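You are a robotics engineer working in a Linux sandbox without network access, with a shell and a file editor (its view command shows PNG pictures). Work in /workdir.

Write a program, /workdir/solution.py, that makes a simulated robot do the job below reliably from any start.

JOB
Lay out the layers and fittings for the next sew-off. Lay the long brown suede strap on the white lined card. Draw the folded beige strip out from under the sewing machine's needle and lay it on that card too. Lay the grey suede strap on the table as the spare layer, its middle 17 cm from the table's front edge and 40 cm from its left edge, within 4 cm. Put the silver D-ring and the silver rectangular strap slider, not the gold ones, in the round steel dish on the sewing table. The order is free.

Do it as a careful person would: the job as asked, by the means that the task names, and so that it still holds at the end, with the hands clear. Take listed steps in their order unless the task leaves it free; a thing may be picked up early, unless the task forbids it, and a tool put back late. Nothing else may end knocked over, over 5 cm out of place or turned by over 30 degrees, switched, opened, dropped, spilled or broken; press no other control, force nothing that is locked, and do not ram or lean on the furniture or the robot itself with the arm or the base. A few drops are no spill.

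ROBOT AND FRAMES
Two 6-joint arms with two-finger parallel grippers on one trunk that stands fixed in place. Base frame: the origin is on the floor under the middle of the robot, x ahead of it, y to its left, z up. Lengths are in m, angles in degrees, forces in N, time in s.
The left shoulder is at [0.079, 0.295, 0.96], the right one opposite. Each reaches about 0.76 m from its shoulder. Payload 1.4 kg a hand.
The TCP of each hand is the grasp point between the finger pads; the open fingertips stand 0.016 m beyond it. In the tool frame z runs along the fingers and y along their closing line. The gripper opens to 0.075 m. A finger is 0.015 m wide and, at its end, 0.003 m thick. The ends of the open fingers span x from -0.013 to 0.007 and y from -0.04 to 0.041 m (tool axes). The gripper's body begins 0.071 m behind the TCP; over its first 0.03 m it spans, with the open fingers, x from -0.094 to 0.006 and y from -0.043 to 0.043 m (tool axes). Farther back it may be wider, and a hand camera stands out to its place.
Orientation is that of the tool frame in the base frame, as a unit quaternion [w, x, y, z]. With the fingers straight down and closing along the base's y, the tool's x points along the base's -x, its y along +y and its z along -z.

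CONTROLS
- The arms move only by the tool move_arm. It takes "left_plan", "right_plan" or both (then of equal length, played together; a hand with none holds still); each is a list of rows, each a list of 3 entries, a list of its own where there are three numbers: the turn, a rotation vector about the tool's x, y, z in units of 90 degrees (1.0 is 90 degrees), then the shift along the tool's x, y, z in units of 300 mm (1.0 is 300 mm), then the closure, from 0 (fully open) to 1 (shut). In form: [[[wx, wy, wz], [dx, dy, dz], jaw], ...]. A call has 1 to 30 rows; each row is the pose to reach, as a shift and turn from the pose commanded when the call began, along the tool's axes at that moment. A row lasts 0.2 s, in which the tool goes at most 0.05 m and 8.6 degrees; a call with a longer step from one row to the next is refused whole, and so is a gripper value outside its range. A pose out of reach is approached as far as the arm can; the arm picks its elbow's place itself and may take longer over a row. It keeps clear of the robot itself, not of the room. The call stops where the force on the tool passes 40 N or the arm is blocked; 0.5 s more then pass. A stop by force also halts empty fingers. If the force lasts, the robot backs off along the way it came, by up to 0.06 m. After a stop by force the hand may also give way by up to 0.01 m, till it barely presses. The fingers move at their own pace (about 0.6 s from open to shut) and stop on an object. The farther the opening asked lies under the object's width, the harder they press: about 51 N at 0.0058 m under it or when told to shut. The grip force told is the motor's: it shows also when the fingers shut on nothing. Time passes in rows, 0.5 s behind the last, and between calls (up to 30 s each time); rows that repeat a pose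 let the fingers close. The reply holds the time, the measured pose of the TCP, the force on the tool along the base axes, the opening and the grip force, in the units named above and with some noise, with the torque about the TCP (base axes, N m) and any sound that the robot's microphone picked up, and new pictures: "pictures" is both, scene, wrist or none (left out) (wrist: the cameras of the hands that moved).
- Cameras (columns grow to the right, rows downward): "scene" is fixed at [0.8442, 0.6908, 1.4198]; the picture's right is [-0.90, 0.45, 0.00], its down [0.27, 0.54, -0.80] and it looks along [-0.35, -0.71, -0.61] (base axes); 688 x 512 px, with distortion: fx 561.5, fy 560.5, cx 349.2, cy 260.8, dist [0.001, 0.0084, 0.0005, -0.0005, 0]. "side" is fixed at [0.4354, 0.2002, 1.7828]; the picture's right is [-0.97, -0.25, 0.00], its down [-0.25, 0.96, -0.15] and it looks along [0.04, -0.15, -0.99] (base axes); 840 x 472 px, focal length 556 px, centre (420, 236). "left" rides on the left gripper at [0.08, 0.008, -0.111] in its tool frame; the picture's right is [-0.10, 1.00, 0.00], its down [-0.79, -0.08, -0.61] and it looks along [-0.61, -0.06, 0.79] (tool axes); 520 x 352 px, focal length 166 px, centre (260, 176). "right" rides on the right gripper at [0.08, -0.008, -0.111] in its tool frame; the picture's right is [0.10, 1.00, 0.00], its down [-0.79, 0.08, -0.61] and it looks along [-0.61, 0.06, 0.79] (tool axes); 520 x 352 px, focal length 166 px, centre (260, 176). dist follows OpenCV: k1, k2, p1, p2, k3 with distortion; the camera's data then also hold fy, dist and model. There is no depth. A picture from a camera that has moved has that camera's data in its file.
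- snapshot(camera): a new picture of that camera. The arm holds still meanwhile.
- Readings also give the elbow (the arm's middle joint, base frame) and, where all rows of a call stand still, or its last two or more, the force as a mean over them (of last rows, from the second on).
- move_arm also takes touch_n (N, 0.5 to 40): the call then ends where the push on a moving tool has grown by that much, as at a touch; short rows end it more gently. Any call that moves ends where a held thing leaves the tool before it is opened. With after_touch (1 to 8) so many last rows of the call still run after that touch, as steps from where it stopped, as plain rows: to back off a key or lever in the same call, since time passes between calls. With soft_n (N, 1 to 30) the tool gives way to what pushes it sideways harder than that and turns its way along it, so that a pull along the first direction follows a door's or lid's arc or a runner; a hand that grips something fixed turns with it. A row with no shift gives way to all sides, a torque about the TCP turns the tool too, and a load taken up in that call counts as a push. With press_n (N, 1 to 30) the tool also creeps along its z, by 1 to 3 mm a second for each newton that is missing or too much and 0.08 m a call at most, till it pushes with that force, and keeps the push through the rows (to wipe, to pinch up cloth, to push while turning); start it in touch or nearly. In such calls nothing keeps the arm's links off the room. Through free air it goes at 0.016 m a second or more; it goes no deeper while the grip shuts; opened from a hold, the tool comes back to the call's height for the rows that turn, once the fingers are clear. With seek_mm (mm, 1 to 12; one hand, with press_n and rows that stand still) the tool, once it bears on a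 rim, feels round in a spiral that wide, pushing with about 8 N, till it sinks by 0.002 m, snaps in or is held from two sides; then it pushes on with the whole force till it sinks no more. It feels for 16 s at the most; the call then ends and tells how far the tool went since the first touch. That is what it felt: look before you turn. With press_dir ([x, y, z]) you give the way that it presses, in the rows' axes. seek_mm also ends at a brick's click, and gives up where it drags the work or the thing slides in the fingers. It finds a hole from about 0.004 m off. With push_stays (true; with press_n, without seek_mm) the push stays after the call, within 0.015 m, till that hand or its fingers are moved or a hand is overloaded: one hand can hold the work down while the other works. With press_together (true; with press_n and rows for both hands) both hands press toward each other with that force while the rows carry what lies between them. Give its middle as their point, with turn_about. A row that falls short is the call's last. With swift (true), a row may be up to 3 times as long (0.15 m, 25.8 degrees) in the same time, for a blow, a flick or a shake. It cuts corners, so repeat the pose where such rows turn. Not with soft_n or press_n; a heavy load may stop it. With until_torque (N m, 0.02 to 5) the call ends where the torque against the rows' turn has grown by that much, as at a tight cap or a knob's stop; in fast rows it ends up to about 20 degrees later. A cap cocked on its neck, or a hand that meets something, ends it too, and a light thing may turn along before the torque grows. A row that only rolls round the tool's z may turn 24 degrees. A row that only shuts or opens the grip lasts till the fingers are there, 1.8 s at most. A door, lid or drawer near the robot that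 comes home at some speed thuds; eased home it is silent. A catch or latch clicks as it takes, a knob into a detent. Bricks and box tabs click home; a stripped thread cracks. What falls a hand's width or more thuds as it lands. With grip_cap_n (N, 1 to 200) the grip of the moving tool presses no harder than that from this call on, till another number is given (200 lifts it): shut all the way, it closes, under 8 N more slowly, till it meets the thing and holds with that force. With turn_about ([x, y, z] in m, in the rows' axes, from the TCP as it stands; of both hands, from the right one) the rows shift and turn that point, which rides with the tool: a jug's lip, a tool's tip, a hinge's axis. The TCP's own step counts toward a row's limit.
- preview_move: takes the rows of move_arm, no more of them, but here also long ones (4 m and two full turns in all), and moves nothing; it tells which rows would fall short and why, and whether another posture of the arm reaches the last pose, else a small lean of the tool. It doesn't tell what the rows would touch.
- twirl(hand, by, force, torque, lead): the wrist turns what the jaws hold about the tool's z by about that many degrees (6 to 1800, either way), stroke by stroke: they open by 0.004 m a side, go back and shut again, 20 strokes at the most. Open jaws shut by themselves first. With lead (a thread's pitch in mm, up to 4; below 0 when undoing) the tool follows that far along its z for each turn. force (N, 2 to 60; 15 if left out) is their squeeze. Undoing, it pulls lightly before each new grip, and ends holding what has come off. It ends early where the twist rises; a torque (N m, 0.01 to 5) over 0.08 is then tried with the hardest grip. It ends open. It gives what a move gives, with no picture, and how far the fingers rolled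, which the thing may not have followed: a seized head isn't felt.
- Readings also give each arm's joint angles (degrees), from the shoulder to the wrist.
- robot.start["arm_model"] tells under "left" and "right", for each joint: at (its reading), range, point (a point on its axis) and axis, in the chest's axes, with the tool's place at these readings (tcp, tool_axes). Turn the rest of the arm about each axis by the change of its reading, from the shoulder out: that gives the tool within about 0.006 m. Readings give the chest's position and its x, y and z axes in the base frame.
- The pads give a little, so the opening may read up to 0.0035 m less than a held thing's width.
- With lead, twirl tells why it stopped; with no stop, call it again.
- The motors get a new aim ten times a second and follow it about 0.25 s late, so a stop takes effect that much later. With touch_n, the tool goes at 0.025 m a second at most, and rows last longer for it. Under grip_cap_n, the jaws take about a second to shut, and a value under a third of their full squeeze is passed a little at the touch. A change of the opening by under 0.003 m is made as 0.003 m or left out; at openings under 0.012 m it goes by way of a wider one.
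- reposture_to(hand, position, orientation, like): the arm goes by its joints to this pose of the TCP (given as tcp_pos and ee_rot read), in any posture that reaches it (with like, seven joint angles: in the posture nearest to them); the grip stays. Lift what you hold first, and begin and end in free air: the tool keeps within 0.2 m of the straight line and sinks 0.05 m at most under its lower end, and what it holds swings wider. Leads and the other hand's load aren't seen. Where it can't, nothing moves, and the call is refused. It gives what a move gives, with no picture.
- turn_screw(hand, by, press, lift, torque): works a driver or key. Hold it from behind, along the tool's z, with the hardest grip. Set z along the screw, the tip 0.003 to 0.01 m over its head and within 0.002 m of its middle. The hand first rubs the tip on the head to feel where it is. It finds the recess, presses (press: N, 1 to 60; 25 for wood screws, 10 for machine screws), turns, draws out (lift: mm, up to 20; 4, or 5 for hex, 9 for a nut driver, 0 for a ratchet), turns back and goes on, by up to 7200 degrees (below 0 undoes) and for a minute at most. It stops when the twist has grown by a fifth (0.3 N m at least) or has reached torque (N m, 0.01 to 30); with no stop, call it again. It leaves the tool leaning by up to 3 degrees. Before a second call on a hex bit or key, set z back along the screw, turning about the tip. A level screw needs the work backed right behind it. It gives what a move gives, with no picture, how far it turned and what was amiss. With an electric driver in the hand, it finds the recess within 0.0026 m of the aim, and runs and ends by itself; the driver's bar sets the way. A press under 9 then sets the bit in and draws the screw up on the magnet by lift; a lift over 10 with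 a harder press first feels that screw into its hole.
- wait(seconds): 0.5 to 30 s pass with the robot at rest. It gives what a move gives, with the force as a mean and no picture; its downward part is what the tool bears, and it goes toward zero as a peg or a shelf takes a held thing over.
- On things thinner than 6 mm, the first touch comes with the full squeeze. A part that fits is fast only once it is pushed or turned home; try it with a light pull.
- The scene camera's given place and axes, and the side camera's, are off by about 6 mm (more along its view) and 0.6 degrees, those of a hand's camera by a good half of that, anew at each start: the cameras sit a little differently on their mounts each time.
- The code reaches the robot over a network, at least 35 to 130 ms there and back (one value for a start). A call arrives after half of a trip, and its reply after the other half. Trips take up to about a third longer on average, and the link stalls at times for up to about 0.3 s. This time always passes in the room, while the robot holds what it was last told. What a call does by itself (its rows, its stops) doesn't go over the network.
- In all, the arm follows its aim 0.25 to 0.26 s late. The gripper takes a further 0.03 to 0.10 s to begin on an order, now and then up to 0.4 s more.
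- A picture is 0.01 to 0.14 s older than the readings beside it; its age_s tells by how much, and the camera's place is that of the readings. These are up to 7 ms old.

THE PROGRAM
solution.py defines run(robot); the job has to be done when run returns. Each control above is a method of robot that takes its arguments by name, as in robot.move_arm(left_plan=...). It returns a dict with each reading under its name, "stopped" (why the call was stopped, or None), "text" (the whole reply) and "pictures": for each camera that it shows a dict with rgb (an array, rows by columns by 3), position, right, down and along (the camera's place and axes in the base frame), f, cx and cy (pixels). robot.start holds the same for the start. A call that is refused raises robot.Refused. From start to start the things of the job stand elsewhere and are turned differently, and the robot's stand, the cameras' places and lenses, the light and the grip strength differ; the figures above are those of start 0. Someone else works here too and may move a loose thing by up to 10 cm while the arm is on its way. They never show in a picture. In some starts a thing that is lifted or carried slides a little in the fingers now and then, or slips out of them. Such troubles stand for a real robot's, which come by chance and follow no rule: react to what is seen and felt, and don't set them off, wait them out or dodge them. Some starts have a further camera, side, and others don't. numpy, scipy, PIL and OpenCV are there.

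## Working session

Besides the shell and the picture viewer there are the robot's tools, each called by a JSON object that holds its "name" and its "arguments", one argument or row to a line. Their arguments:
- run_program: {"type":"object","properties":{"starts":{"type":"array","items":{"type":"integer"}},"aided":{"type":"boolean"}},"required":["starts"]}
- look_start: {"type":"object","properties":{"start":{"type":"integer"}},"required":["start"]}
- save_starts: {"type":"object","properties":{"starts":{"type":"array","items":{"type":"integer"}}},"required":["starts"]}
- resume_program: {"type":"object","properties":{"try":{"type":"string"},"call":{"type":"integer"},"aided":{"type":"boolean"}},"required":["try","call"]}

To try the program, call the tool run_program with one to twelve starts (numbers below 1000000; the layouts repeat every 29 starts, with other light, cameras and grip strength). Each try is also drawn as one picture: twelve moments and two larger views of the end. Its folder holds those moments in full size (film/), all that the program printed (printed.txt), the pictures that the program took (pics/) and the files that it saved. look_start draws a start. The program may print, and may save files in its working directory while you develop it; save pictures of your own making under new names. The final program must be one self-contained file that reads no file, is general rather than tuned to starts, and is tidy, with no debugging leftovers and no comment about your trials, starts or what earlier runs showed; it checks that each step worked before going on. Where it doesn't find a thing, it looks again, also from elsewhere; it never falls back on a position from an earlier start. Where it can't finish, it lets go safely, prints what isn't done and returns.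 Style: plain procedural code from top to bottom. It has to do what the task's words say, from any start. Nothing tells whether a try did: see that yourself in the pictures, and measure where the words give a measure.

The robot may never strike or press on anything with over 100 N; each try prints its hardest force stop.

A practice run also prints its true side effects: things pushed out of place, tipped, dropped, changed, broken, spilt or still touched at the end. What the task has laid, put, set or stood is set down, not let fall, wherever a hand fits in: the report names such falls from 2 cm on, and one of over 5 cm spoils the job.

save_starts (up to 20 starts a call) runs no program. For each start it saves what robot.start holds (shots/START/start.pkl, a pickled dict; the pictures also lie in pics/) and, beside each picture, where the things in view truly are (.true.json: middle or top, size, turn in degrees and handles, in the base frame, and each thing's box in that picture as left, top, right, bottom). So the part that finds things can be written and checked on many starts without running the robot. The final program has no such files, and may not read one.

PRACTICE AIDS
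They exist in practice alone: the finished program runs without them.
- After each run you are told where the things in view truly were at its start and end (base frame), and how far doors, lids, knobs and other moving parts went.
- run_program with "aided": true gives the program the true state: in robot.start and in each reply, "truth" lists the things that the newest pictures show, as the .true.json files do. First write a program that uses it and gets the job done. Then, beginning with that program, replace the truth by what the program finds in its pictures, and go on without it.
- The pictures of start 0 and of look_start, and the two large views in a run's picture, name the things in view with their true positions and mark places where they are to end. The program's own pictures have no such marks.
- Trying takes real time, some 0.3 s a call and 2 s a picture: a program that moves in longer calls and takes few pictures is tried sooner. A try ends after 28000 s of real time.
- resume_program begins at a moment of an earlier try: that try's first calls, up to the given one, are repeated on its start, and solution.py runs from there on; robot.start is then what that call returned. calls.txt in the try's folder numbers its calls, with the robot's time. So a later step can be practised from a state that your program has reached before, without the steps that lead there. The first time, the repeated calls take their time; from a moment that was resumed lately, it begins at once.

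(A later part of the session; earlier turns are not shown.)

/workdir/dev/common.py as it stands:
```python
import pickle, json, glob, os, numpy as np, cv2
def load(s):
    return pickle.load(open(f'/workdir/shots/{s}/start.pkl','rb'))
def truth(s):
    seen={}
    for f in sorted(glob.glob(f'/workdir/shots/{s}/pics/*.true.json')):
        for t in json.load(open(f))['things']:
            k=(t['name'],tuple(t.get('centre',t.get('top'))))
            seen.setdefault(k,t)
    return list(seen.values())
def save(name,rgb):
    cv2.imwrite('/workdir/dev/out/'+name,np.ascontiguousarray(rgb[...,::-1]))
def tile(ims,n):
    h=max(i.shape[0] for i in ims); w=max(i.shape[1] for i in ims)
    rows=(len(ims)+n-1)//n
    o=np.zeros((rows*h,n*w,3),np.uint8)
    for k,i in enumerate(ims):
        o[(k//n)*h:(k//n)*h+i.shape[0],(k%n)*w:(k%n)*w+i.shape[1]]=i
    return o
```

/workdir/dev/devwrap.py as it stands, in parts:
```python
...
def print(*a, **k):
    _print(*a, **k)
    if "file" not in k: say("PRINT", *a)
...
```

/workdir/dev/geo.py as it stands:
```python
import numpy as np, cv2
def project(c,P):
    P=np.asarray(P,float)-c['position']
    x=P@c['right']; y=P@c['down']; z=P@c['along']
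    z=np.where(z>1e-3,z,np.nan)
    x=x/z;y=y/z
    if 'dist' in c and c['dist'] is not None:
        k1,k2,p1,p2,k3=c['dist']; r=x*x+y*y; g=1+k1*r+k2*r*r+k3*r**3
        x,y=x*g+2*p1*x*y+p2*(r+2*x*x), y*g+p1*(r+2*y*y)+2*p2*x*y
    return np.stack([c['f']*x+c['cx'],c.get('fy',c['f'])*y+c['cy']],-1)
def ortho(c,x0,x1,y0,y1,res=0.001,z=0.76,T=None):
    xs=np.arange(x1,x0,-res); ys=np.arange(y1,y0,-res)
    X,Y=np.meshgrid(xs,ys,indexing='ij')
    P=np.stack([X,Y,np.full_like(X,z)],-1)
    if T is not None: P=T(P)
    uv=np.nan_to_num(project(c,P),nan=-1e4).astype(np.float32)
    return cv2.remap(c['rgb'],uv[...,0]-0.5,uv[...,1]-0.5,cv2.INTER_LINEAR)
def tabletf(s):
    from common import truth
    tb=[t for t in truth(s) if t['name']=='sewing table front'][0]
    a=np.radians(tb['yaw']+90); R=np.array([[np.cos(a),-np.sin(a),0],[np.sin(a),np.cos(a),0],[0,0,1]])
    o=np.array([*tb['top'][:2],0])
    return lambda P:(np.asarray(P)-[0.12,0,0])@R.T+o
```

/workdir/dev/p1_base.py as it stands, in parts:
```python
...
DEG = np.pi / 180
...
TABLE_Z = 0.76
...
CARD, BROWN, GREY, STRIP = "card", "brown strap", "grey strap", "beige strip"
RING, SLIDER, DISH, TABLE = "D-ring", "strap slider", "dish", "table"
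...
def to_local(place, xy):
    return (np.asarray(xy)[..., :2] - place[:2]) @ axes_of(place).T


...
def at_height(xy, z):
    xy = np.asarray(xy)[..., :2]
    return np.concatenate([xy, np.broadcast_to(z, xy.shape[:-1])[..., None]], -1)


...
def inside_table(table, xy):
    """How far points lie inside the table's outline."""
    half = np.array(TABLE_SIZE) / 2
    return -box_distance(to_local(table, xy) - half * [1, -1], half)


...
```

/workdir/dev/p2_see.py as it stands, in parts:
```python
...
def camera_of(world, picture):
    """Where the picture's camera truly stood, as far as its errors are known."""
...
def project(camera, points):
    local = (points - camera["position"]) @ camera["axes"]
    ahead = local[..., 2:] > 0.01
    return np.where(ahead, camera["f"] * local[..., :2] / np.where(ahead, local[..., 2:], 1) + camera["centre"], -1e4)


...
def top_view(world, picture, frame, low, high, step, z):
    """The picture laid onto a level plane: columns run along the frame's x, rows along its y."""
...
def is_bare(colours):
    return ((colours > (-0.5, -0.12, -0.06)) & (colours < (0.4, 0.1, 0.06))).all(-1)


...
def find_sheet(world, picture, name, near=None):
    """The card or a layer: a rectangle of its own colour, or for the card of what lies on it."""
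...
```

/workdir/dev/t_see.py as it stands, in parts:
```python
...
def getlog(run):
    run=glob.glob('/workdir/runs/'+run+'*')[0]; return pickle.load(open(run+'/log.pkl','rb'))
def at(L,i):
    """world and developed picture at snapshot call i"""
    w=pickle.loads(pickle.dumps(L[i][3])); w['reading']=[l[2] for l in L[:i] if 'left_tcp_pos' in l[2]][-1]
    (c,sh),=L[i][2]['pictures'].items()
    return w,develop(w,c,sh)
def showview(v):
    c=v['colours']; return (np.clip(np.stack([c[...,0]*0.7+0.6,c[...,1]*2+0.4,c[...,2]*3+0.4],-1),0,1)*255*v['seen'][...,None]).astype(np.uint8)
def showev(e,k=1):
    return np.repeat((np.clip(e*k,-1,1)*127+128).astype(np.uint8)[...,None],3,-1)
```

```bash
cd /workdir && cat runs/008_start32/say.txt | cut -c1-260; cat dev/calls.py dev/pics.py dev/zoom.py dev/t_see.py
```

```text
1 dish [([0.49, -0.346], 0.93), ([0.493, -0.346], 1.0)]
26 miss 0.3964497932319154 16
26 dish [([0.49, -0.348], 0.93), ([0.692, 0.572], 0.61), ([0.49, -0.345], 0.74), ([0.49, -0.345], 0.99), ([0.458, -0.741], 0.6), ([0.368, 0.58], 0.56), ([0.431, -0.852], 0.56), ([0.493, -0.345], 0.71), ([0.487, -0.348], 0.67), ([0.487, -0.348], 0.85), ([0.416,
26 D-ring [([0.344, -0.16], 0.81), ([0.425, -0.217], 0.57), ([0.345, -0.162], 0.58), ([0.347, -0.155], 0.82), ([0.343, -0.159], 0.76), ([0.343, -0.16], 0.87), ([0.426, -0.215], 0.69), ([0.345, -0.158], 0.64)]
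26 strap slider [([0.43, -0.224], 0.75), ([0.429, -0.221], 0.56), ([0.433, -0.23], 0.57), ([0.432, -0.223], 0.71), ([0.43, -0.223], 0.76), ([0.429, -0.225], 0.73), ([0.429, -0.224], 0.7), ([0.429, -0.221], 0.58)]
26 strip end [ 0.6392 -0.0464 -0.004 ] 0.7424675719750179 [ 0.36  -0.662]
26 ===== D-ring
26 pinch D-ring right cost 0.0 tilt 5 offset 0.000 None
28   find right D-ring (array([ 0.343, -0.164,  3.321]), 0.87)
28 pinch D-ring right cost 0.0 tilt 5 offset 0.000 None
35 touch [-0.0029 -0.0008  0.0045] 2
36 gap 0.03 57.2 [-0.0027  0.0003  0.0044]
38   find side dish (array([ 0.489, -0.346, -0.056]), 0.99)
38 lay cost 0.0 tilt 5 heading 285
40   find right dish (array([ 0.486, -0.346,  0.127]), 0.6)
46 touch [-0.0001 -0.0006  0.0015] 1
47 release 0.03 [-0.0012  0.0003  0.0031]
52   find right dish (array([ 0.486, -0.343, -0.083]), 0.82)
52   in dish {'D-ring': (array([ 0.49 , -0.32 ,  3.216]), 0.56)}
52 ===== strap slider
52 pinch strap slider right cost 0.0 tilt 5 offset 0.000 None
54   find right strap slider (array([ 0.426, -0.222,  1.907]), 0.85)
54 pinch strap slider right cost 0.0 tilt 5 offset 0.000 None
62 touch [0.0031 0.0008 0.0035] 2
63 gap 0.0297 57.2 [-0.0026 -0.0008  0.003 ]
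65   find side dish (array([ 0.492, -0.346, -0.056]), 0.75)
65 lay cost 0.0 tilt 5 heading 90
67   find right dish (array([ 0.489, -0.352,  0.153]), 0.6)
67 lay cost 0.0 tilt 5 heading 90
69   find right dish (array([ 0.488, -0.353,  0.127]), 0.57)
75 touch [ 0.0016 -0.0007  0.0017] 1
76 release 0.0297 [-0.0001 -0.0005  0.0056]
81   find right dish (array([ 0.488, -0.347, -0.056]), 0.83)
81   in dish {'strap slider': (array([ 0.491, -0.38 ,  1.567]), 0.4), 'D-ring': (array([ 0.492, -0.323,  3.504]), 0.6)}
83   find right strap slider None
83   find right dish (array([ 0.488, -0.347, -0.056]), 0.83)
83   in dish {'D-ring': (array([ 0.491, -0.323,  3.478]), 0.61)}
86   find right strap slider (array([ 0.496, -0.401,  0.048]), 0.53)
86   find right dish (array([ 0.485, -0.344, -0.056]), 0.85)
86   in dish {'D-ring': (array([ 0.492, -0.379,  4.708]), 0.59)}
91 PRINT Mishap: the right hand doesn't get to its pose.
91 ===== brown strap
91 pinch brown strap left cost 0.0 tilt 5 offset 0.000 None
94   find left brown strap (array([0.453, 0.213, 0.075]), np.float64(0.92))
94 pinch brown strap left cost 0.0 tilt 5 offset 0.000 None
102 touch [0.0021 0.0004 0.0005] 1
103 gap 0.0053 11.4 [ 0.0023 -0.      0.0002]
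105   find side card (array([ 0.427, -0.004,  2.221]), np.float64(0.96))
105 lay cost 0.1 tilt 5 heading 306
107   find left card (array([ 0.425, -0.004,  2.195]), np.float64(0.52))
113 touch [-0.0004 -0.0006  0.001 ] 1
114 release 0.005 [-0.0003  0.0003  0.0023]
119   find left brown strap (array([0.44 , 0.006, 2.195]), np.float64(0.9))
119   find left card (array([ 0.427, -0.002,  2.221]), np.float64(0.66))
119 ===== grey strap
119 pinch grey strap left cost 0.0 tilt 5 offset 0.000 None
121   find left grey strap (array([ 0.435,  0.404, -0.083]), np.float64(0.92))
121 pinch grey strap left cost 0.0 tilt 5 offset 0.000 None
128 touch [-0.0005 -0.0012  0.0006] 1
129 gap 0.0026 56.7 [ 0.0029 -0.0021  0.001 ]
130 lay cost 0.0 tilt 5 heading 0
137 touch [ 0.0036 -0.0014  0.0007] 1
138 release 0.0026 [-0.     -0.0002  0.003 ]
143   find left grey strap (array([0.452, 0.217, 0.022]), np.float64(0.85))
143 ===== beige strip
147 strip end (array([ 0.6412, -0.0484, -0.004 ]), np.float64(0.7693355390630596), array([ 0.362, -0.664]))
147 pinch beige strip left cost 1.4 tilt 62 offset -0.045 -0.09128026857035333
156 touch [ 0.0034 -0.0018  0.0031] 2
157 gap 0.0017 57.0 [ 0.0097 -0.0053  0.0151]
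161   find side card (array([0.427, 0.004, 2.3  ]), np.float64(0.14))
162   find scene card (array([ 0.427, -0.004,  2.221]), np.float64(0.62))
162 lay cost 1.0 tilt 45 heading 306
164   find left card (array([0.439, 0.004, 1.933]), np.float64(0.39))
164 lay cost 0.9 tilt 45 heading 290
166   find left card (array([ 0.429, -0.006,  2.221]), np.float64(0.46))
166 lay cost 0.9 tilt 45 heading 307
168   find left card (array([ 0.427, -0.006,  2.221]), np.float64(0.4))
176 touch [ 0.0042 -0.0032  0.0061] 2
177 release 0.0017 [ 0.0063 -0.0045  0.0091]
182   find left beige strip (array([0.456, 0.022, 1.41 ]), np.float64(0.05))
184   find left beige strip (array([0.456, 0.022, 1.384]), np.float64(0.07))
186   find left beige strip (array([0.456, 0.024, 1.384]), np.float64(0.07))
188   find left beige strip (array([0.456, 0.02 , 1.384]), np.float64(0.07))
190   find left beige strip (array([0.458, 0.024, 1.41 ]), np.float64(0.07))
196 PRINT Mishap: the right hand doesn't get to its pose.
196 ===== final
203 Traceback (most recent call last):
  File "solution.py", line 1246, in run
    _run(_Spy(robot))
    ~~~~^^^^^^^^^^^^^
  File "solution.py", line 1211, in run
    picture = look_at(world, at_height(world[group[0]], TABLE_Z), 0.25, heading)
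  File "solution.py", line 934, in look_at
    travel(world, hand, tip, tool)
    ~~~~~~^^^^^^^^^^^^^^^^^^^^^^^^
  File "solution.py", line 739, in travel
    settle(world, hand, tip, tool, within)
    ~~~~~~^^^^^^^^^^^^^^^^^^^^^^^^^^^^^^^^
  File "solution.py", line 729, in settle
    raise RuntimeError("the %s hand doesn't get to its pose" % hand)
RuntimeError: the right hand doesn't get to its pose

203 cpu 66 real 441
from t_see import *
run=glob.glob('/workdir/runs/'+sys.argv[1]+'*')[0]; L=pickle.load(open(run+'/log.pkl','rb'))
np.set_printoptions(suppress=True,linewidth=200)
prev=L[0][2]; W=None
for i,(n,k,r,snap) in enumerate(L):
    if snap: W=snap
    if n=='move_arm':
        h='left' if 'left_plan' in k else 'right'; rows=k[h+'_plan']
        if int(sys.argv[2])<=i<=int(sys.argv[3]):
            _,R=read_pose({'reading':prev},h); d=R@np.array(rows[-1][1])*300
            W['reading']=r; tip,tool=pose_of(W,h)
            print(i,h[0],len(rows),'cmd',d.round(1),'got',((np.array(r[h+'_tcp_pos'])-prev[h+'_tcp_pos'])*1000).round(1),'tip',(tip*1000).round(1),'F',r[h+'_force'],'gap',r[h+'_finger_gap'],r[h+'_finger_force'],{a:b for a,b in k.items() if 'plan' not in a},(r['stopped'] or '')[:70])
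        prev=r
import sys; sys.path.insert(0,'/workdir/dev')
from common import *
run=glob.glob('/workdir/runs/'+sys.argv[1]+'*')[0]; L=pickle.load(open(run+'/log.pkl','rb'))
lo,hi=int(sys.argv[2]),int(sys.argv[3]); ims=[]
for i,l in enumerate(L):
    if l[0]=='snapshot' and lo<=i<=hi:
        for c,p in l[2]['pictures'].items():
            im=cv2.resize(np.clip(p['rgb']*1.25,0,255).astype(np.uint8),(520,352),interpolation=cv2.INTER_AREA)
            if len(sys.argv)>4: im=im[:250,100:420].copy()
            cv2.putText(im,'%d %s'%(i,c),(5,18),0,0.6,(255,255,255),2); ims.append(im)
save('a.png',tile(ims,5 if len(sys.argv)>4 else 3))
from t_see import *
L=getlog(sys.argv[1]); lo,hi=int(sys.argv[2]),int(sys.argv[3]); ims=[]
for i in range(lo,min(hi+1,len(L))):
    if L[i][0]!='snapshot': continue
    w,p=at(L,i); rgb=L[i][2]['pictures'][p['name']]['rgb']; h=[h for h in HANDS if not w['parked'][h]]
    if p['name'] in HANDS: im=cv2.resize(rgb[60:260,160:360],None,fx=1.6,fy=1.6,interpolation=cv2.INTER_CUBIC)
    else:
        tip=pose_of(w,h[0])[0]; x,y=project(camera_of(w,p),tip); im=cv2.resize(cv2.getRectSubPix(rgb,(160,160),(float(x),float(y))),None,fx=2,fy=2,interpolation=cv2.INTER_CUBIC)
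    im=np.clip(im*1.4,0,255).astype(np.uint8); cv2.putText(im,str(i),(5,18),0,0.6,(255,255,255),2); ims.append(im)
save('a.png',tile(ims,6))
import sys,time
sys.path.insert(0,'/workdir/dev')
from common import *
from geo import tabletf
for _f in ('p1_base.py','p2_see.py','p3_cal.py','p4_move.py','p5_plan.py','p6_job.py'): exec(compile(open('/workdir/dev/'+_f).read(),_f,'exec'))
def say(*a): pass
def mkworld(d,s=None):
    w={'reading':d,'arms':{h:read_arm(d,h) for h in HANDS},'camera errors':{'scene':np.zeros(6),'side':np.zeros(6)}}
    if s is not None:
        T=tabletf(s); o=T([-0.01,0.76,0]); v=T([1,0,0])-T([0,0,0]); w['table']=np.array([o[0],o[1],np.arctan2(v[1],v[0])])
    return w
def places(s):
    T=tabletf(s); o={}
    for t in truth(s):
        n={'job card':CARD,'D-ring':RING,'strap slider':SLIDER,'fittings dish':DISH}.get(t['name'])
        if n: o[n]=np.array([*t['centre'][:2],t['yaw']*DEG])
        if t['name']=='suede strap':
            c=np.array(t['own_corners']); v=c[2]-c[1]
            o[BROWN if np.linalg.norm(T([0.16,0.36,0.76])-t['centre'])<0.03 else GREY]=np.array([*t['centre'][:2],np.arctan2(v[1],v[0])])
    return o
if __name__=='__main__':
  for s in range(int(sys.argv[1]),int(sys.argv[2])):
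    d=load(s); w=mkworld(d,s); tr=places(s)
    for cam in sys.argv[3:]:
        t0=time.time(); p=develop(w,cam,d['pictures'][cam])
        f={n:find_sheet(w,p,n) for n in (CARD,BROWN,GREY)}; f[DISH]=find_dish(w,p); f.update(find_fittings(w,p))
        out=[]
        for n in (CARD,BROWN,GREY,DISH,RING,SLIDER):
            if n not in f: out.append('   --------   '); continue
            e=f[n]['place']-tr[n]; dd=np.linalg.norm(e[:2])*1000
            out.append('%.2f%s%3d/%3d'%(f[n]['score'],'!!' if dd>45 else '  ',dd,0 if n==DISH else wrap(e[2],2*np.pi if n==RING else np.pi)/DEG))
        print('%2d %5s'%(s,cam),' |'.join(out),'%.1f'%(time.time()-t0))
def getlog(run):
    run=glob.glob('/workdir/runs/'+run+'*')[0]; return pickle.load(open(run+'/log.pkl','rb'))
def at(L,i):
    """world and developed picture at snapshot call i"""
    w=pickle.loads(pickle.dumps(L[i][3])); w['reading']=[l[2] for l in L[:i] if 'left_tcp_pos' in l[2]][-1]
    (c,sh),=L[i][2]['pictures'].items()
    return w,develop(w,c,sh)
def showview(v):
    c=v['colours']; return (np.clip(np.stack([c[...,0]*0.7+0.6,c[...,1]*2+0.4,c[...,2]*3+0.4],-1),0,1)*255*v['seen'][...,None]).astype(np.uint8)
def showev(e,k=1):
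    return np.repeat((np.clip(e*k,-1,1)*127+128).astype(np.uint8)[...,None],3,-1)
```

```bash
cd /workdir/dev && python3 pics.py 008_start29 128 160 && cp out/a.png out/b.png && python3 pics.py 008_start32 160 200 && python3 calls.py 008_start32 84 92 && python3 calls.py 008_start32 190 203
```

```text
84 r 7 cmd [ 11.6   1.8 -94.3] got [ 11.7   2.5 -91.2] tip [ 504.9 -362.8  847. ] F [0.2, -0.5, 0.8] gap 0.0749 0.0 {} 
86 r 22 cmd [-15.3 -25.8  95.2] got [-11.5  -0.3  82.3] tip [ 495.2 -364.1  929.4] F [0.0, 0.3, -1.7] gap 0.0749 0.0 {} 
87 r 17 cmd [ 24.6  10.1 -83.5] got [ 32.2   8.  -70.5] tip [ 524.3 -356.   857.7] F [4.5, -0.1, 1.9] gap 0.0749 0.2 {} 
88 r 3 cmd [ 29.8 -25.2 -13.6] got [ 11.5 -10.6 -11.2] tip [ 534.7 -366.1  846.2] F [5.0, -0.7, 1.0] gap 0.0749 0.0 {} 
89 r 3 cmd [ 18.2 -36.5  -4.7] got [ 4.9 -6.2 -2.1] tip [ 539.8 -372.7  843.6] F [2.6, 0.3, 0.0] gap 0.0749 0.0 {} 
90 r 3 cmd [ 11.2 -41.3  -2.3] got [-2.  -5.7 -0.1] tip [ 537.9 -378.8  844.1] F [-1.9, 0.8, -0.8] gap 0.0749 0.1 {} 
91 r 19 cmd [ -32.1 -133.6  243.5] got [-76.6  58.4 144.7] tip [ 467.7 -318.3  992. ] F [-10.6, 0.0, -5.4] gap 0.0749 0.1 {} 
92 l 9 cmd [ 154.1 -255.1 -183.4] got [ 144.6 -258.1 -178.8] tip [448.  216.1 817.7] F [-8.2, 2.3, 0.1] gap 0.0749 0.0 {} 
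190 l 12 cmd [-116.2  468.5   94.2] got [-123.4  463.8   94.2] tip [298.7 463.7 996.9] F [-4.0, -3.4, -4.1] gap 0.0749 0.1 {} 
191 r 15 cmd [-235.9  236.7  -91.9] got [-239.8  238.2  -92.5] tip [222.6 -70.1 901.6] F [1.3, -0.8, 0.4] gap 0.0749 0.1 {} 
192 r 16 cmd [148.8 187.   11.8] got [105.6 132.5  15.1] tip [328.3  59.2 911.5] F [-1.8, -1.0, -0.8] gap 0.0749 0.1 {} 
193 r 17 cmd [210.8 131.4  -0.8] got [ 1.8  1.1 -2.8] tip [330.   60.3 908.6] F [-6.6, -8.8, -3.1] gap 0.0749 0.1 {} 
194 r 17 cmd [153.4 195.5   6.1] got [0.8 0.  0.1] tip [331.1  60.5 908.9] F [-3.6, -5.0, -2.1] gap 0.0749 0.2 {} 
195 r 17 cmd [ 76.5 235.8  11.7] got [0.6 1.7 0.3] tip [331.8  62.1 909.3] F [-1.9, -2.7, -0.4] gap 0.0749 0.1 {} 
196 r 22 cmd [ 145.1 -843.7  -76.2] got [  65.8 -380.6  -38. ] tip [ 401.6 -324.3  876. ] F [2.2, 1.0, 0.9] gap 0.0749 0.2 {} 
197 r 20 cmd [166.1 -35.1 -33.9] got [-1.5  0.2 -1.1] tip [ 400.  -324.3  875.2] F [3.7, -0.1, 0.6] gap 0.0749 0.1 {} 
198 r 22 cmd [ 4.7 85.8 -5.8] got [-0.4 86.  -4.2] tip [ 400.4 -238.8  869.4] F [-3.5, -1.9, -0.9] gap 0.0749 0.1 {} 
199 r 2 cmd [ 0.3  7.8 -0.5] got [1.5 6.6 0. ] tip [ 401.8 -232.8  869.4] F [-4.7, -0.8, 0.1] gap 0.0749 0.1 {} 
200 r 11 cmd [ 83.9 139.8   3.1] got [ 85.1 140.    4.4] tip [486.2 -89.9 871.4] F [-11.1, -5.1, -3.3] gap 0.0749 0.1 {} 
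201 r 19 cmd [247.2 136.9  15.9] got [29.4 16.6 -9.4] tip [513.7 -73.  860.7] F [2.5, 0.7, -1.0] gap 0.0749 0.0 {} 
202 r 21 cmd [276.2 122.8  13.2] got [5.8 2.6 4.6] tip [520.1 -70.  866. ] F [-0.6, -0.7, 0.1] gap 0.0749 0.1 {} 
```

View /workdir/dev/out/b.png

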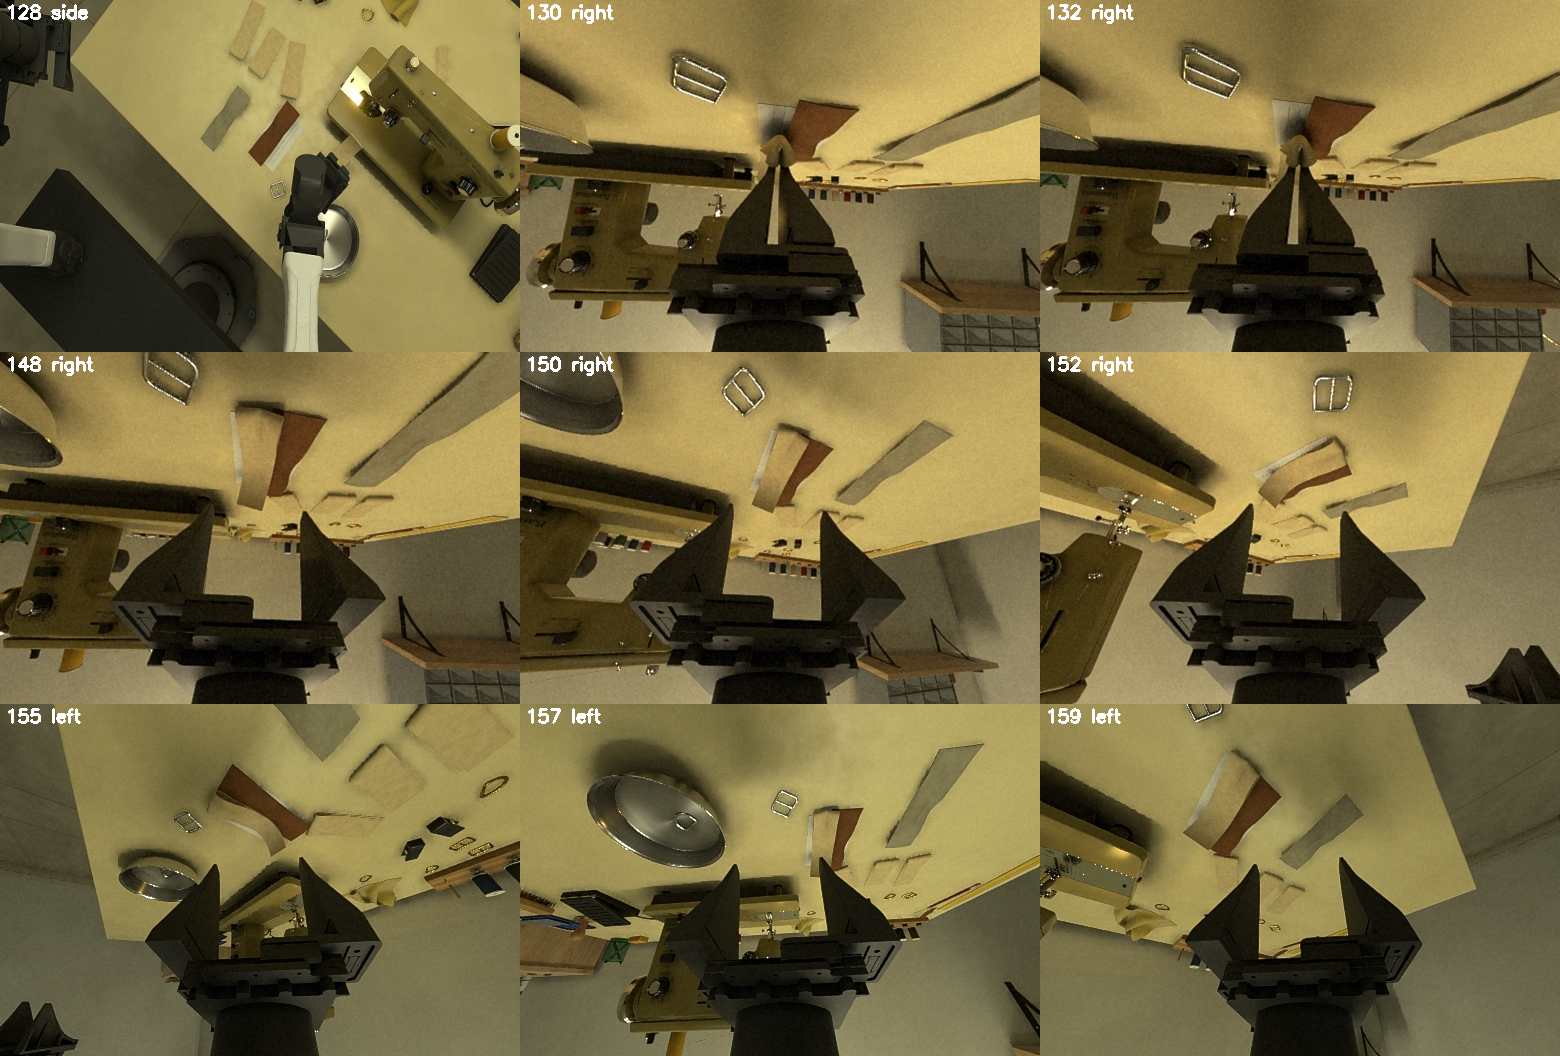

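View /workdir/dev/out/a.png

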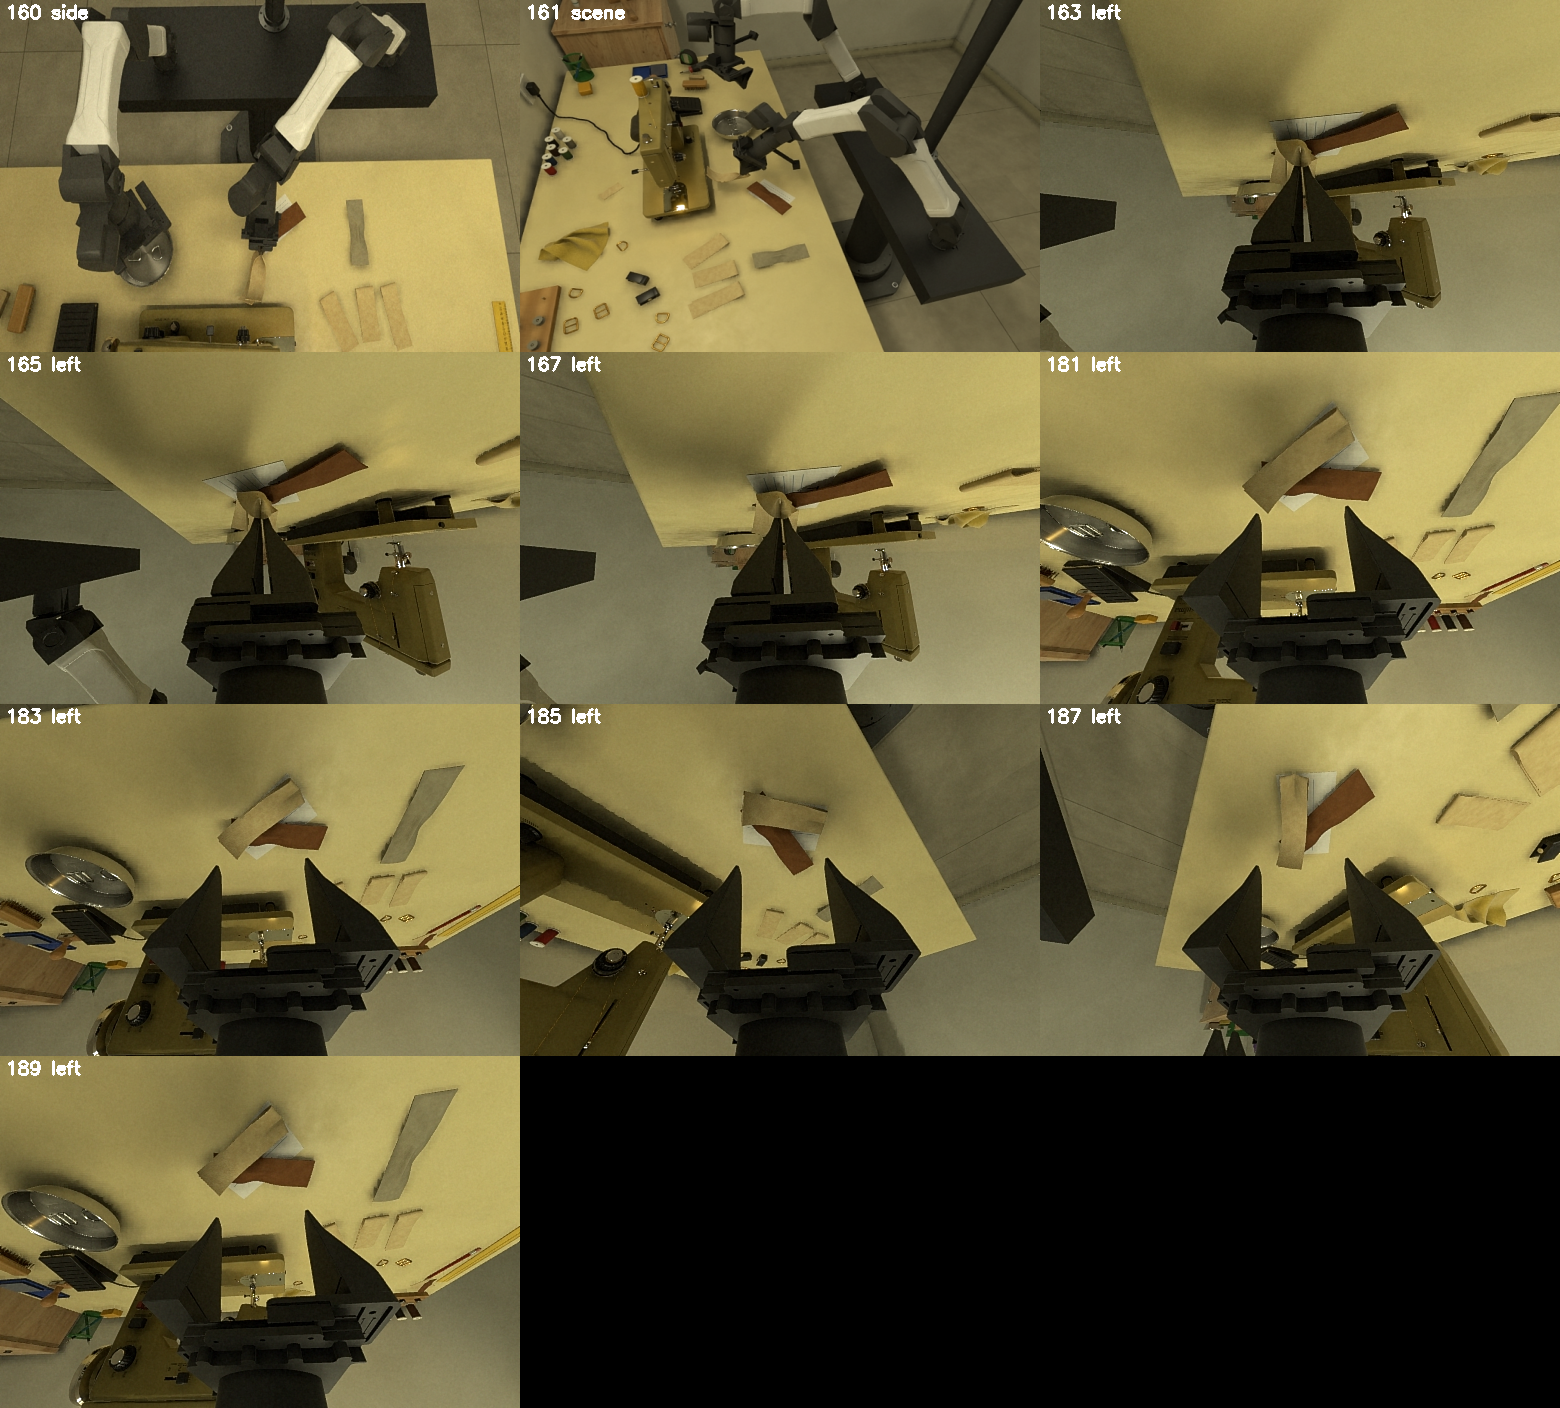

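```bash
cd /workdir/dev && python3 - <<'E'
from t_see import *
L=getlog('008_start32')
for i in list(range(82,93))+list(range(190,196)):
    n,k,r,s=L[i]
    if n=='move_arm':
        print(i,list(k),r['right_joint angles'],r['stopped'], [x for x in r['text'].split('\n') if not any(x.startswith(p) for p in ('left_','right_','time','chest'))])
print(np.degrees(L[26][3]['arms']['right']['range']) if L[26][3] else '')
print(L[0][2]['arm_model']['right']['range'])
E
python3 calls.py 008_start32 166 181; ls ../runs/008_start32 ../runs/008_start32/film
```

```text
83 ['right_plan'] [-5.6, 48.4, 0.0, 41.9, 87.7, 88.6, -38.3] None ['right hand out of reach, approached as far as the arm can: row 8 (row 8: joint 4 at its end (1 is at the shoulder); short by 0.003 m and 4.0 degrees)', "right joints allow a turn about the tool's z of: [0.0, -80.0]"]
84 ['right_plan'] [-4.1, 51.9, 0.0, 56.8, 72.4, 88.9, -51.7] None ["right joints allow a turn about the tool's z of: [170.0, -60.0]"]
86 ['right_plan'] [-5.2, 49.7, 0.0, 41.8, 87.9, 88.7, -40.2] None ['right hand out of reach, approached as far as the arm can: row 3 (row 3: joint 4 at its end (1 is at the shoulder); short by 0.021 m and 2.0 degrees)', "right joints allow a turn about the tool's z of: [0.0, -70.0]"]
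87 ['right_plan'] [-10.8, 59.4, 0.0, 40.2, 80.0, 88.8, 41.2] None ["right joints allow a turn about the tool's z of: [70.0, -160.0]"]
88 ['right_plan'] [-11.6, 70.8, 0.0, 20.5, 89.3, 89.2, 41.2] None ['right hand out of reach, approached as far as the arm can: row 2 (row 2: joint 4 at its end (1 is at the shoulder); short by 0.007 m and 0.0 degrees)', "right joints allow a turn about the tool's z of: [70.0, 0.0]"]
89 ['right_plan'] [-12.1, 71.8, 0.0, 18.9, 88.7, 89.5, 40.9] None ['right hand out of reach, approached as far as the arm can: row 1 (row 1: joint 4 at its end (1 is at the shoulder); short by 0.008 m and 0.0 degrees)', "right joints allow a turn about the tool's z of: [70.0, 0.0]"]
90 ['right_plan'] [-12.8, 71.7, 0.0, 19.0, 88.8, 89.5, 40.3] None ['right hand out of reach, approached as far as the arm can: row 1 (row 1: joint 4 at its end (1 is at the shoulder); short by 0.007 m and 0.0 degrees)', "right joints allow a turn about the tool's z of: [70.0, 0.0]"]
91 ['right_plan'] [-1.4, 35.0, 0.0, 52.1, 87.2, 84.1, -38.5] None ['right hand out of reach, approached as far as the arm can: row 14 (row 14: joint 4 at its end (1 is at the shoulder); short by 0.01 m and 1.0 degrees)', "right joints allow a turn about the tool's z of: [10.0, -80.0]"]
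92 ['left_plan'] [-1.5, 35.1, 0.0, 52.1, 87.2, 84.1, -38.5] None ["left joints allow a turn about the tool's z of: [140.0, -100.0]"]
190 ['left_plan'] [-1.5, 35.4, 0.0, 51.6, 87.3, 84.0, -38.6] None ["left joints allow a turn about the tool's z of: [120.0, -120.0]"]
191 ['right_plan'] [60.4, 5.8, 0.0, 114.1, 59.1, 88.7, -60.2] None ["right joints allow a turn about the tool's z of: [190.0, -50.0]"]
192 ['right_plan'] [53.6, 54.4, 0.0, 37.2, 87.6, 89.3, -14.8] None ['right hand out of reach, approached as far as the arm can: row 12 (row 12: joint 4 at its end (1 is at the shoulder); short by 0.01 m and 2.0 degrees)', "right joints allow a turn about the tool's z of: [130.0, -100.0]"]
193 ['right_plan'] [53.5, 55.4, 0.0, 36.0, 87.9, 89.3, -14.7] None ['right hand out of reach, approached as far as the arm can: row 1 (row 1: joint 4 at its end (1 is at the shoulder); short by 0.013 m and 1.0 degrees)', "right joints allow a turn about the tool's z of: [130.0, -100.0]"]
194 ['right_plan'] [53.4, 55.4, 0.0, 35.9, 87.8, 89.3, -14.7] None ['right hand out of reach, approached as far as the arm can: row 1 (row 1: joint 4 at its end (1 is at the shoulder); short by 0.012 m and 1.0 degrees)', "right joints allow a turn about the tool's z of: [130.0, -100.0]"]
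195 ['right_plan'] [53.4, 55.8, 0.0, 35.0, 88.0, 89.3, -14.1] None ['right hand out of reach, approached as far as the arm can: row 1 (row 1: joint 4 at its end (1 is at the shoulder); short by 0.013 m and 1.0 degrees)', "right joints allow a turn about the tool's z of: [130.0, -100.0]"]

[[-148.0, 173.0], [-88.0, 118.0], [0.0, 0.0], [2.0, 175.0], [-88.0, 88.0], [2.0, 178.0], [-118.0, 118.0]]
166 l 3 cmd [-22.4 -22.6   0.7] got [-21.2 -22.   -4.9] tip [389.5  23.4 793. ] F [3.9, -2.1, -0.4] gap 0.0017 57.0 {} 
168 l 1 cmd [-0.1 -2.2 -4. ] got [-0.6 -3.1  0.5] tip [389.9  20.1 794.2] F [0.9, 0.0, 1.0] gap 0.0017 56.9 {} 
169 l 1 cmd [-0.1  1.  -5. ] got [ 0.5  0.4 -1.8] tip [390.1  20.5 792.1] F [-1.3, -0.2, 1.5] gap 0.0017 57.0 {} 
170 l 1 cmd [-0.3  0.6 -5. ] got [-1.6  1.3 -6.1] tip [388.7  22.  786.4] F [-1.6, 0.5, 2.2] gap 0.0017 56.8 {} 
171 l 1 cmd [ 0.9 -0.8 -5. ] got [ 1.4 -1.  -3.8] tip [390.   20.9 782.6] F [-2.3, 2.4, 3.0] gap 0.0017 57.1 {} 
172 l 1 cmd [-0.4  0.2 -5. ] got [ 2.2 -1.4 -1.7] tip [392.2  19.5 780.9] F [-4.3, 2.7, 2.9] gap 0.0017 57.5 {} 
173 l 1 cmd [-2.5  1.5 -5. ] got [ 1.4 -3.2 -0.6] tip [393.3  16.9 779.7] F [-3.1, 2.8, 4.3] gap 0.0017 57.2 {} 
174 l 1 cmd [-3.3  3.9 -5.2] got [-0.7  0.2 -0.4] tip [392.9  16.5 779.7] F [-1.5, 2.1, 5.6] gap 0.0017 56.5 {} 
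175 l 1 cmd [-2.8  4.3 -5.2] got [ 0.9  1.6 -0.6] tip [393.8  18.  779.1] F [-2.6, 0.4, 5.7] gap 0.0017 57.1 {} 
176 l 2 cmd [ 12.  -11.   24.3] got [ 1.5 -1.3  2.5] tip [395.9  16.7 782.1] F [0.2, 0.0, -1.8] gap 0.0017 57.5 {} 
177 l 2 cmd [0. 0. 0.] got [-2.2  1.5 -1.8] tip [392.8  18.2 779.8] F [1.0, -0.6, -1.6] gap 0.0538 0.1 {} 
178 l 5 cmd [-31.7  40.4  46.2] got [-29.2  38.3  47.3] tip [364.   56.3 827. ] F [3.1, -2.9, -2.1] gap 0.0538 0.1 {} 
179 l 2 cmd [0. 0. 0.] got [-0.1 -0.1  0. ] tip [364.   56.1 827.1] F [1.9, -1.7, -1.4] gap 0.0749 0.1 {} 
180 l 9 cmd [ 63.8 -85.1  18.4] got [ 62.6 -81.9  24.7] tip [422.5 -16.  849.3] F [-9.3, 8.3, -1.9] gap 0.0749 0.1 {} 
../runs/008_start32:
calls.txt
film
film.png
log.pkl
pics
printed.txt
say.txt
solution.py

../runs/008_start32/film:
00_0s.png
01_22s.png
02_41s.png
03_79s.png
04_100s.png
05_119s.png
06_134s.png
07_162s.png
08_189s.png
09_224s.png
10_262s.png
11_291s.png
```

```bash
cd /workdir/dev && grep -n "" ../runs/008_start32/calls.txt | sed -n '165,183p' | cut -c1-120; python3 - <<'E'
from t_see import *
L=getlog('008_start32')
ims=[]
for i in (118,161,167,181,185,187):
    w,p=at(L,i); (c,sh),=L[i][2]['pictures'].items()
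    cam=camera_of(w,p)
    g=np.stack(np.meshgrid(np.arange(-0.12,0.12,0.0006),np.arange(-0.12,0.12,0.0006)),-1)+[0.427,-0.005]
    px=project(cam,at_height(g,0.763)).astype(np.float32)
    im=cv2.remap(np.clip(sh['rgb']*1.4,0,255).astype(np.uint8),px,None,cv2.INTER_CUBIC)[::-1].copy()
    cv2.putText(im,str(i),(5,18),0,0.6,(255,255,255),2); ims.append(im)
save('a.png',tile(ims,3))
E
```

```text
165:165 238.6 s snapshot
166:166 240.0 s move_arm
167:167 240.1 s snapshot
168:168 241.0 s move_arm
169:169 241.8 s move_arm
170:170 242.6 s move_arm
171:171 243.4 s move_arm
172:172 244.2 s move_arm
173:173 245.1 s move_arm
174:174 245.9 s move_arm
175:175 246.8 s move_arm
176:176 247.8 s move_arm
177:177 249.2 s move_arm
178:178 250.8 s move_arm
179:179 252.2 s move_arm
180:180 254.6 s move_arm
181:181 254.7 s snapshot
182:182 255.9 s move_arm
183:183 256.0 s snapshot
```

View /workdir/dev/out/a.png

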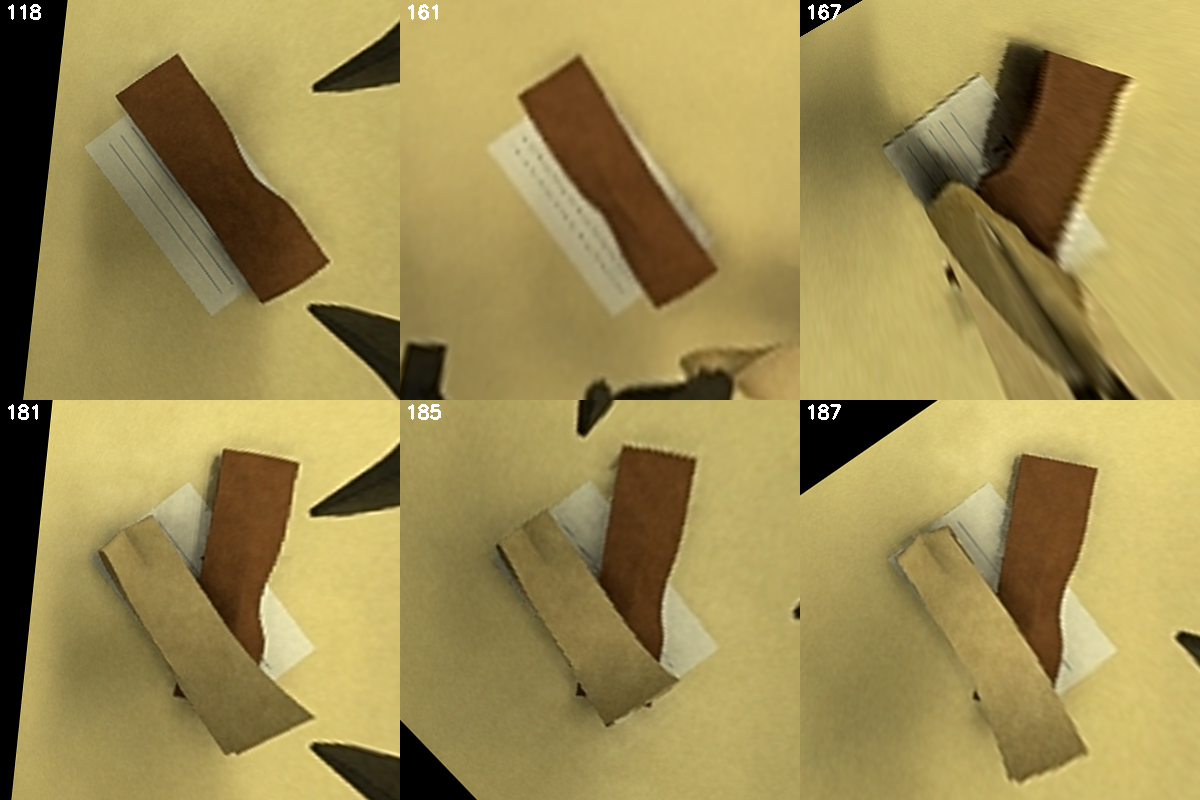

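```bash
cd /workdir/dev && python3 - <<'E'
from t_see import *
ims=[]
for run,idx,near in (('008_start29',(148,150,155,159),(0.556,0.088)),('008_start32',(181,183,185,187),(0.427,-0.009))):
  L=getlog(run)
  for i in idx:
    w,p=at(L,i); f=find_sheet(w,p,STRIP,np.array(near)); v=f['view']
    c=v['colours']; pink=c[...,2]+0.3*c[...,1]
    print(i,f['score'])
    ims+= [cv2.resize(x[40:160,40:160],None,fx=2.1,fy=2.1) for x in (showview(v),showev(pink,15),showev(f['evidence']))]
save('a.png',tile(ims,6))
E
```

```text
148 0.09086136339731465
150 0.2419213456517322
155 0.08926083765972673
159 0.13118569436026556
181 0.061060336502010634
183 0.08765019551647603
185 0.06671625965988481
187 0.07784523421623668
```

View /workdir/dev/out/a.png

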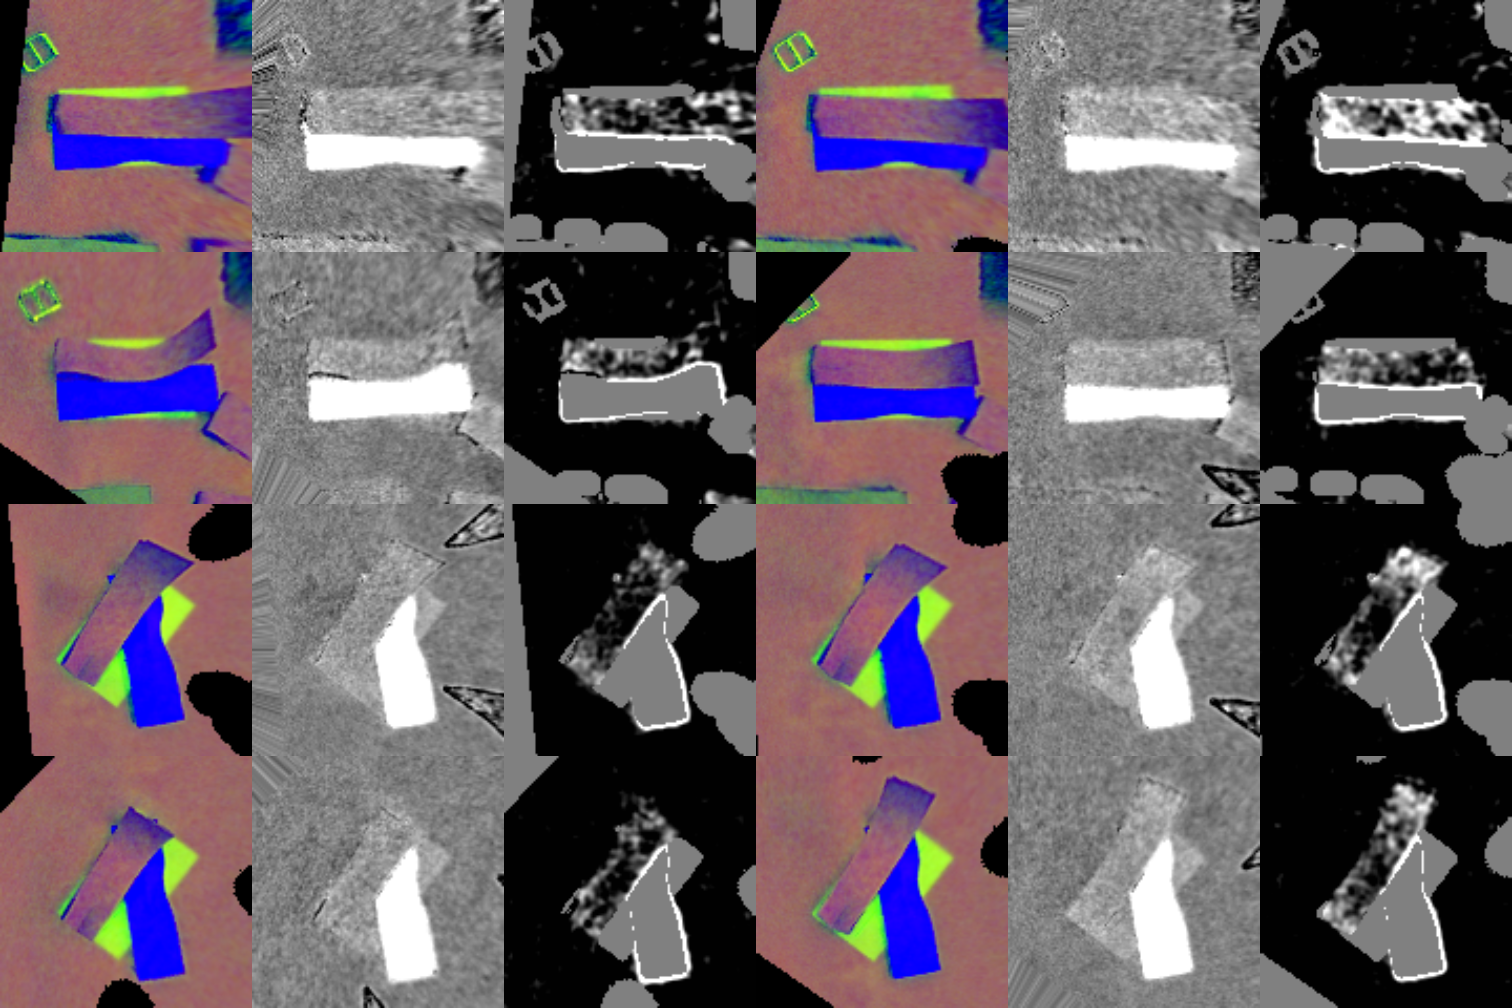

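```bash
cd /workdir/dev && python3 - <<'E'
from t_see import *
import matplotlib; matplotlib.use('Agg'); import matplotlib.pyplot as plt
fig,ax=plt.subplots(3,8,figsize=(20,9)); k=0
for run,idx,pl in (('008_start29',(148,150,155,159),(0.548,0.074,0)),('008_start32',(181,183,185,187),(0.412,-0.025,-53*DEG))):
  L=getlog(run); pl=np.array(pl)
  for i in idx:
    w,p=at(L,i); v=top_view(w,p,pl,(-.15,-.15),(.15,.15),0.002,TABLE_Z+0.008)
    c=cv2.GaussianBlur(v['colours'],(0,0),2); loc=to_local(pl,v['points'])
    s=(np.abs(loc[...,0]+0.01)<0.04)&(np.abs(loc[...,1])<0.008)
    t=v['seen']&(np.abs(loc[...,1])>0.07)&(inside_table(w[TABLE],v['points'])>0.02)&(to_local(w[TABLE],v['points'])[...,0]<0.27)&is_bare(c)
    for r,(a,b) in enumerate(((0,2),(1,2),(0,1))):
        ax[r,k].plot(c[t][:,a],c[t][:,b],'.',ms=1); ax[r,k].plot(c[s][:,a],c[s][:,b],'r.',ms=1)
        ax[r,k].set_xlim(*[(-.6,.3),(-.12,.12)][a]); ax[r,k].set_ylim(*[0,(-.12,.12),(-.05,.08)][b])
    k+=1
plt.tight_layout(); plt.savefig('out/a.png',dpi=75)
E
```

```text
Traceback (most recent call last):
  File "<stdin>", line 2, in <module>
ModuleNotFoundError: No module named 'matplotlib'
```

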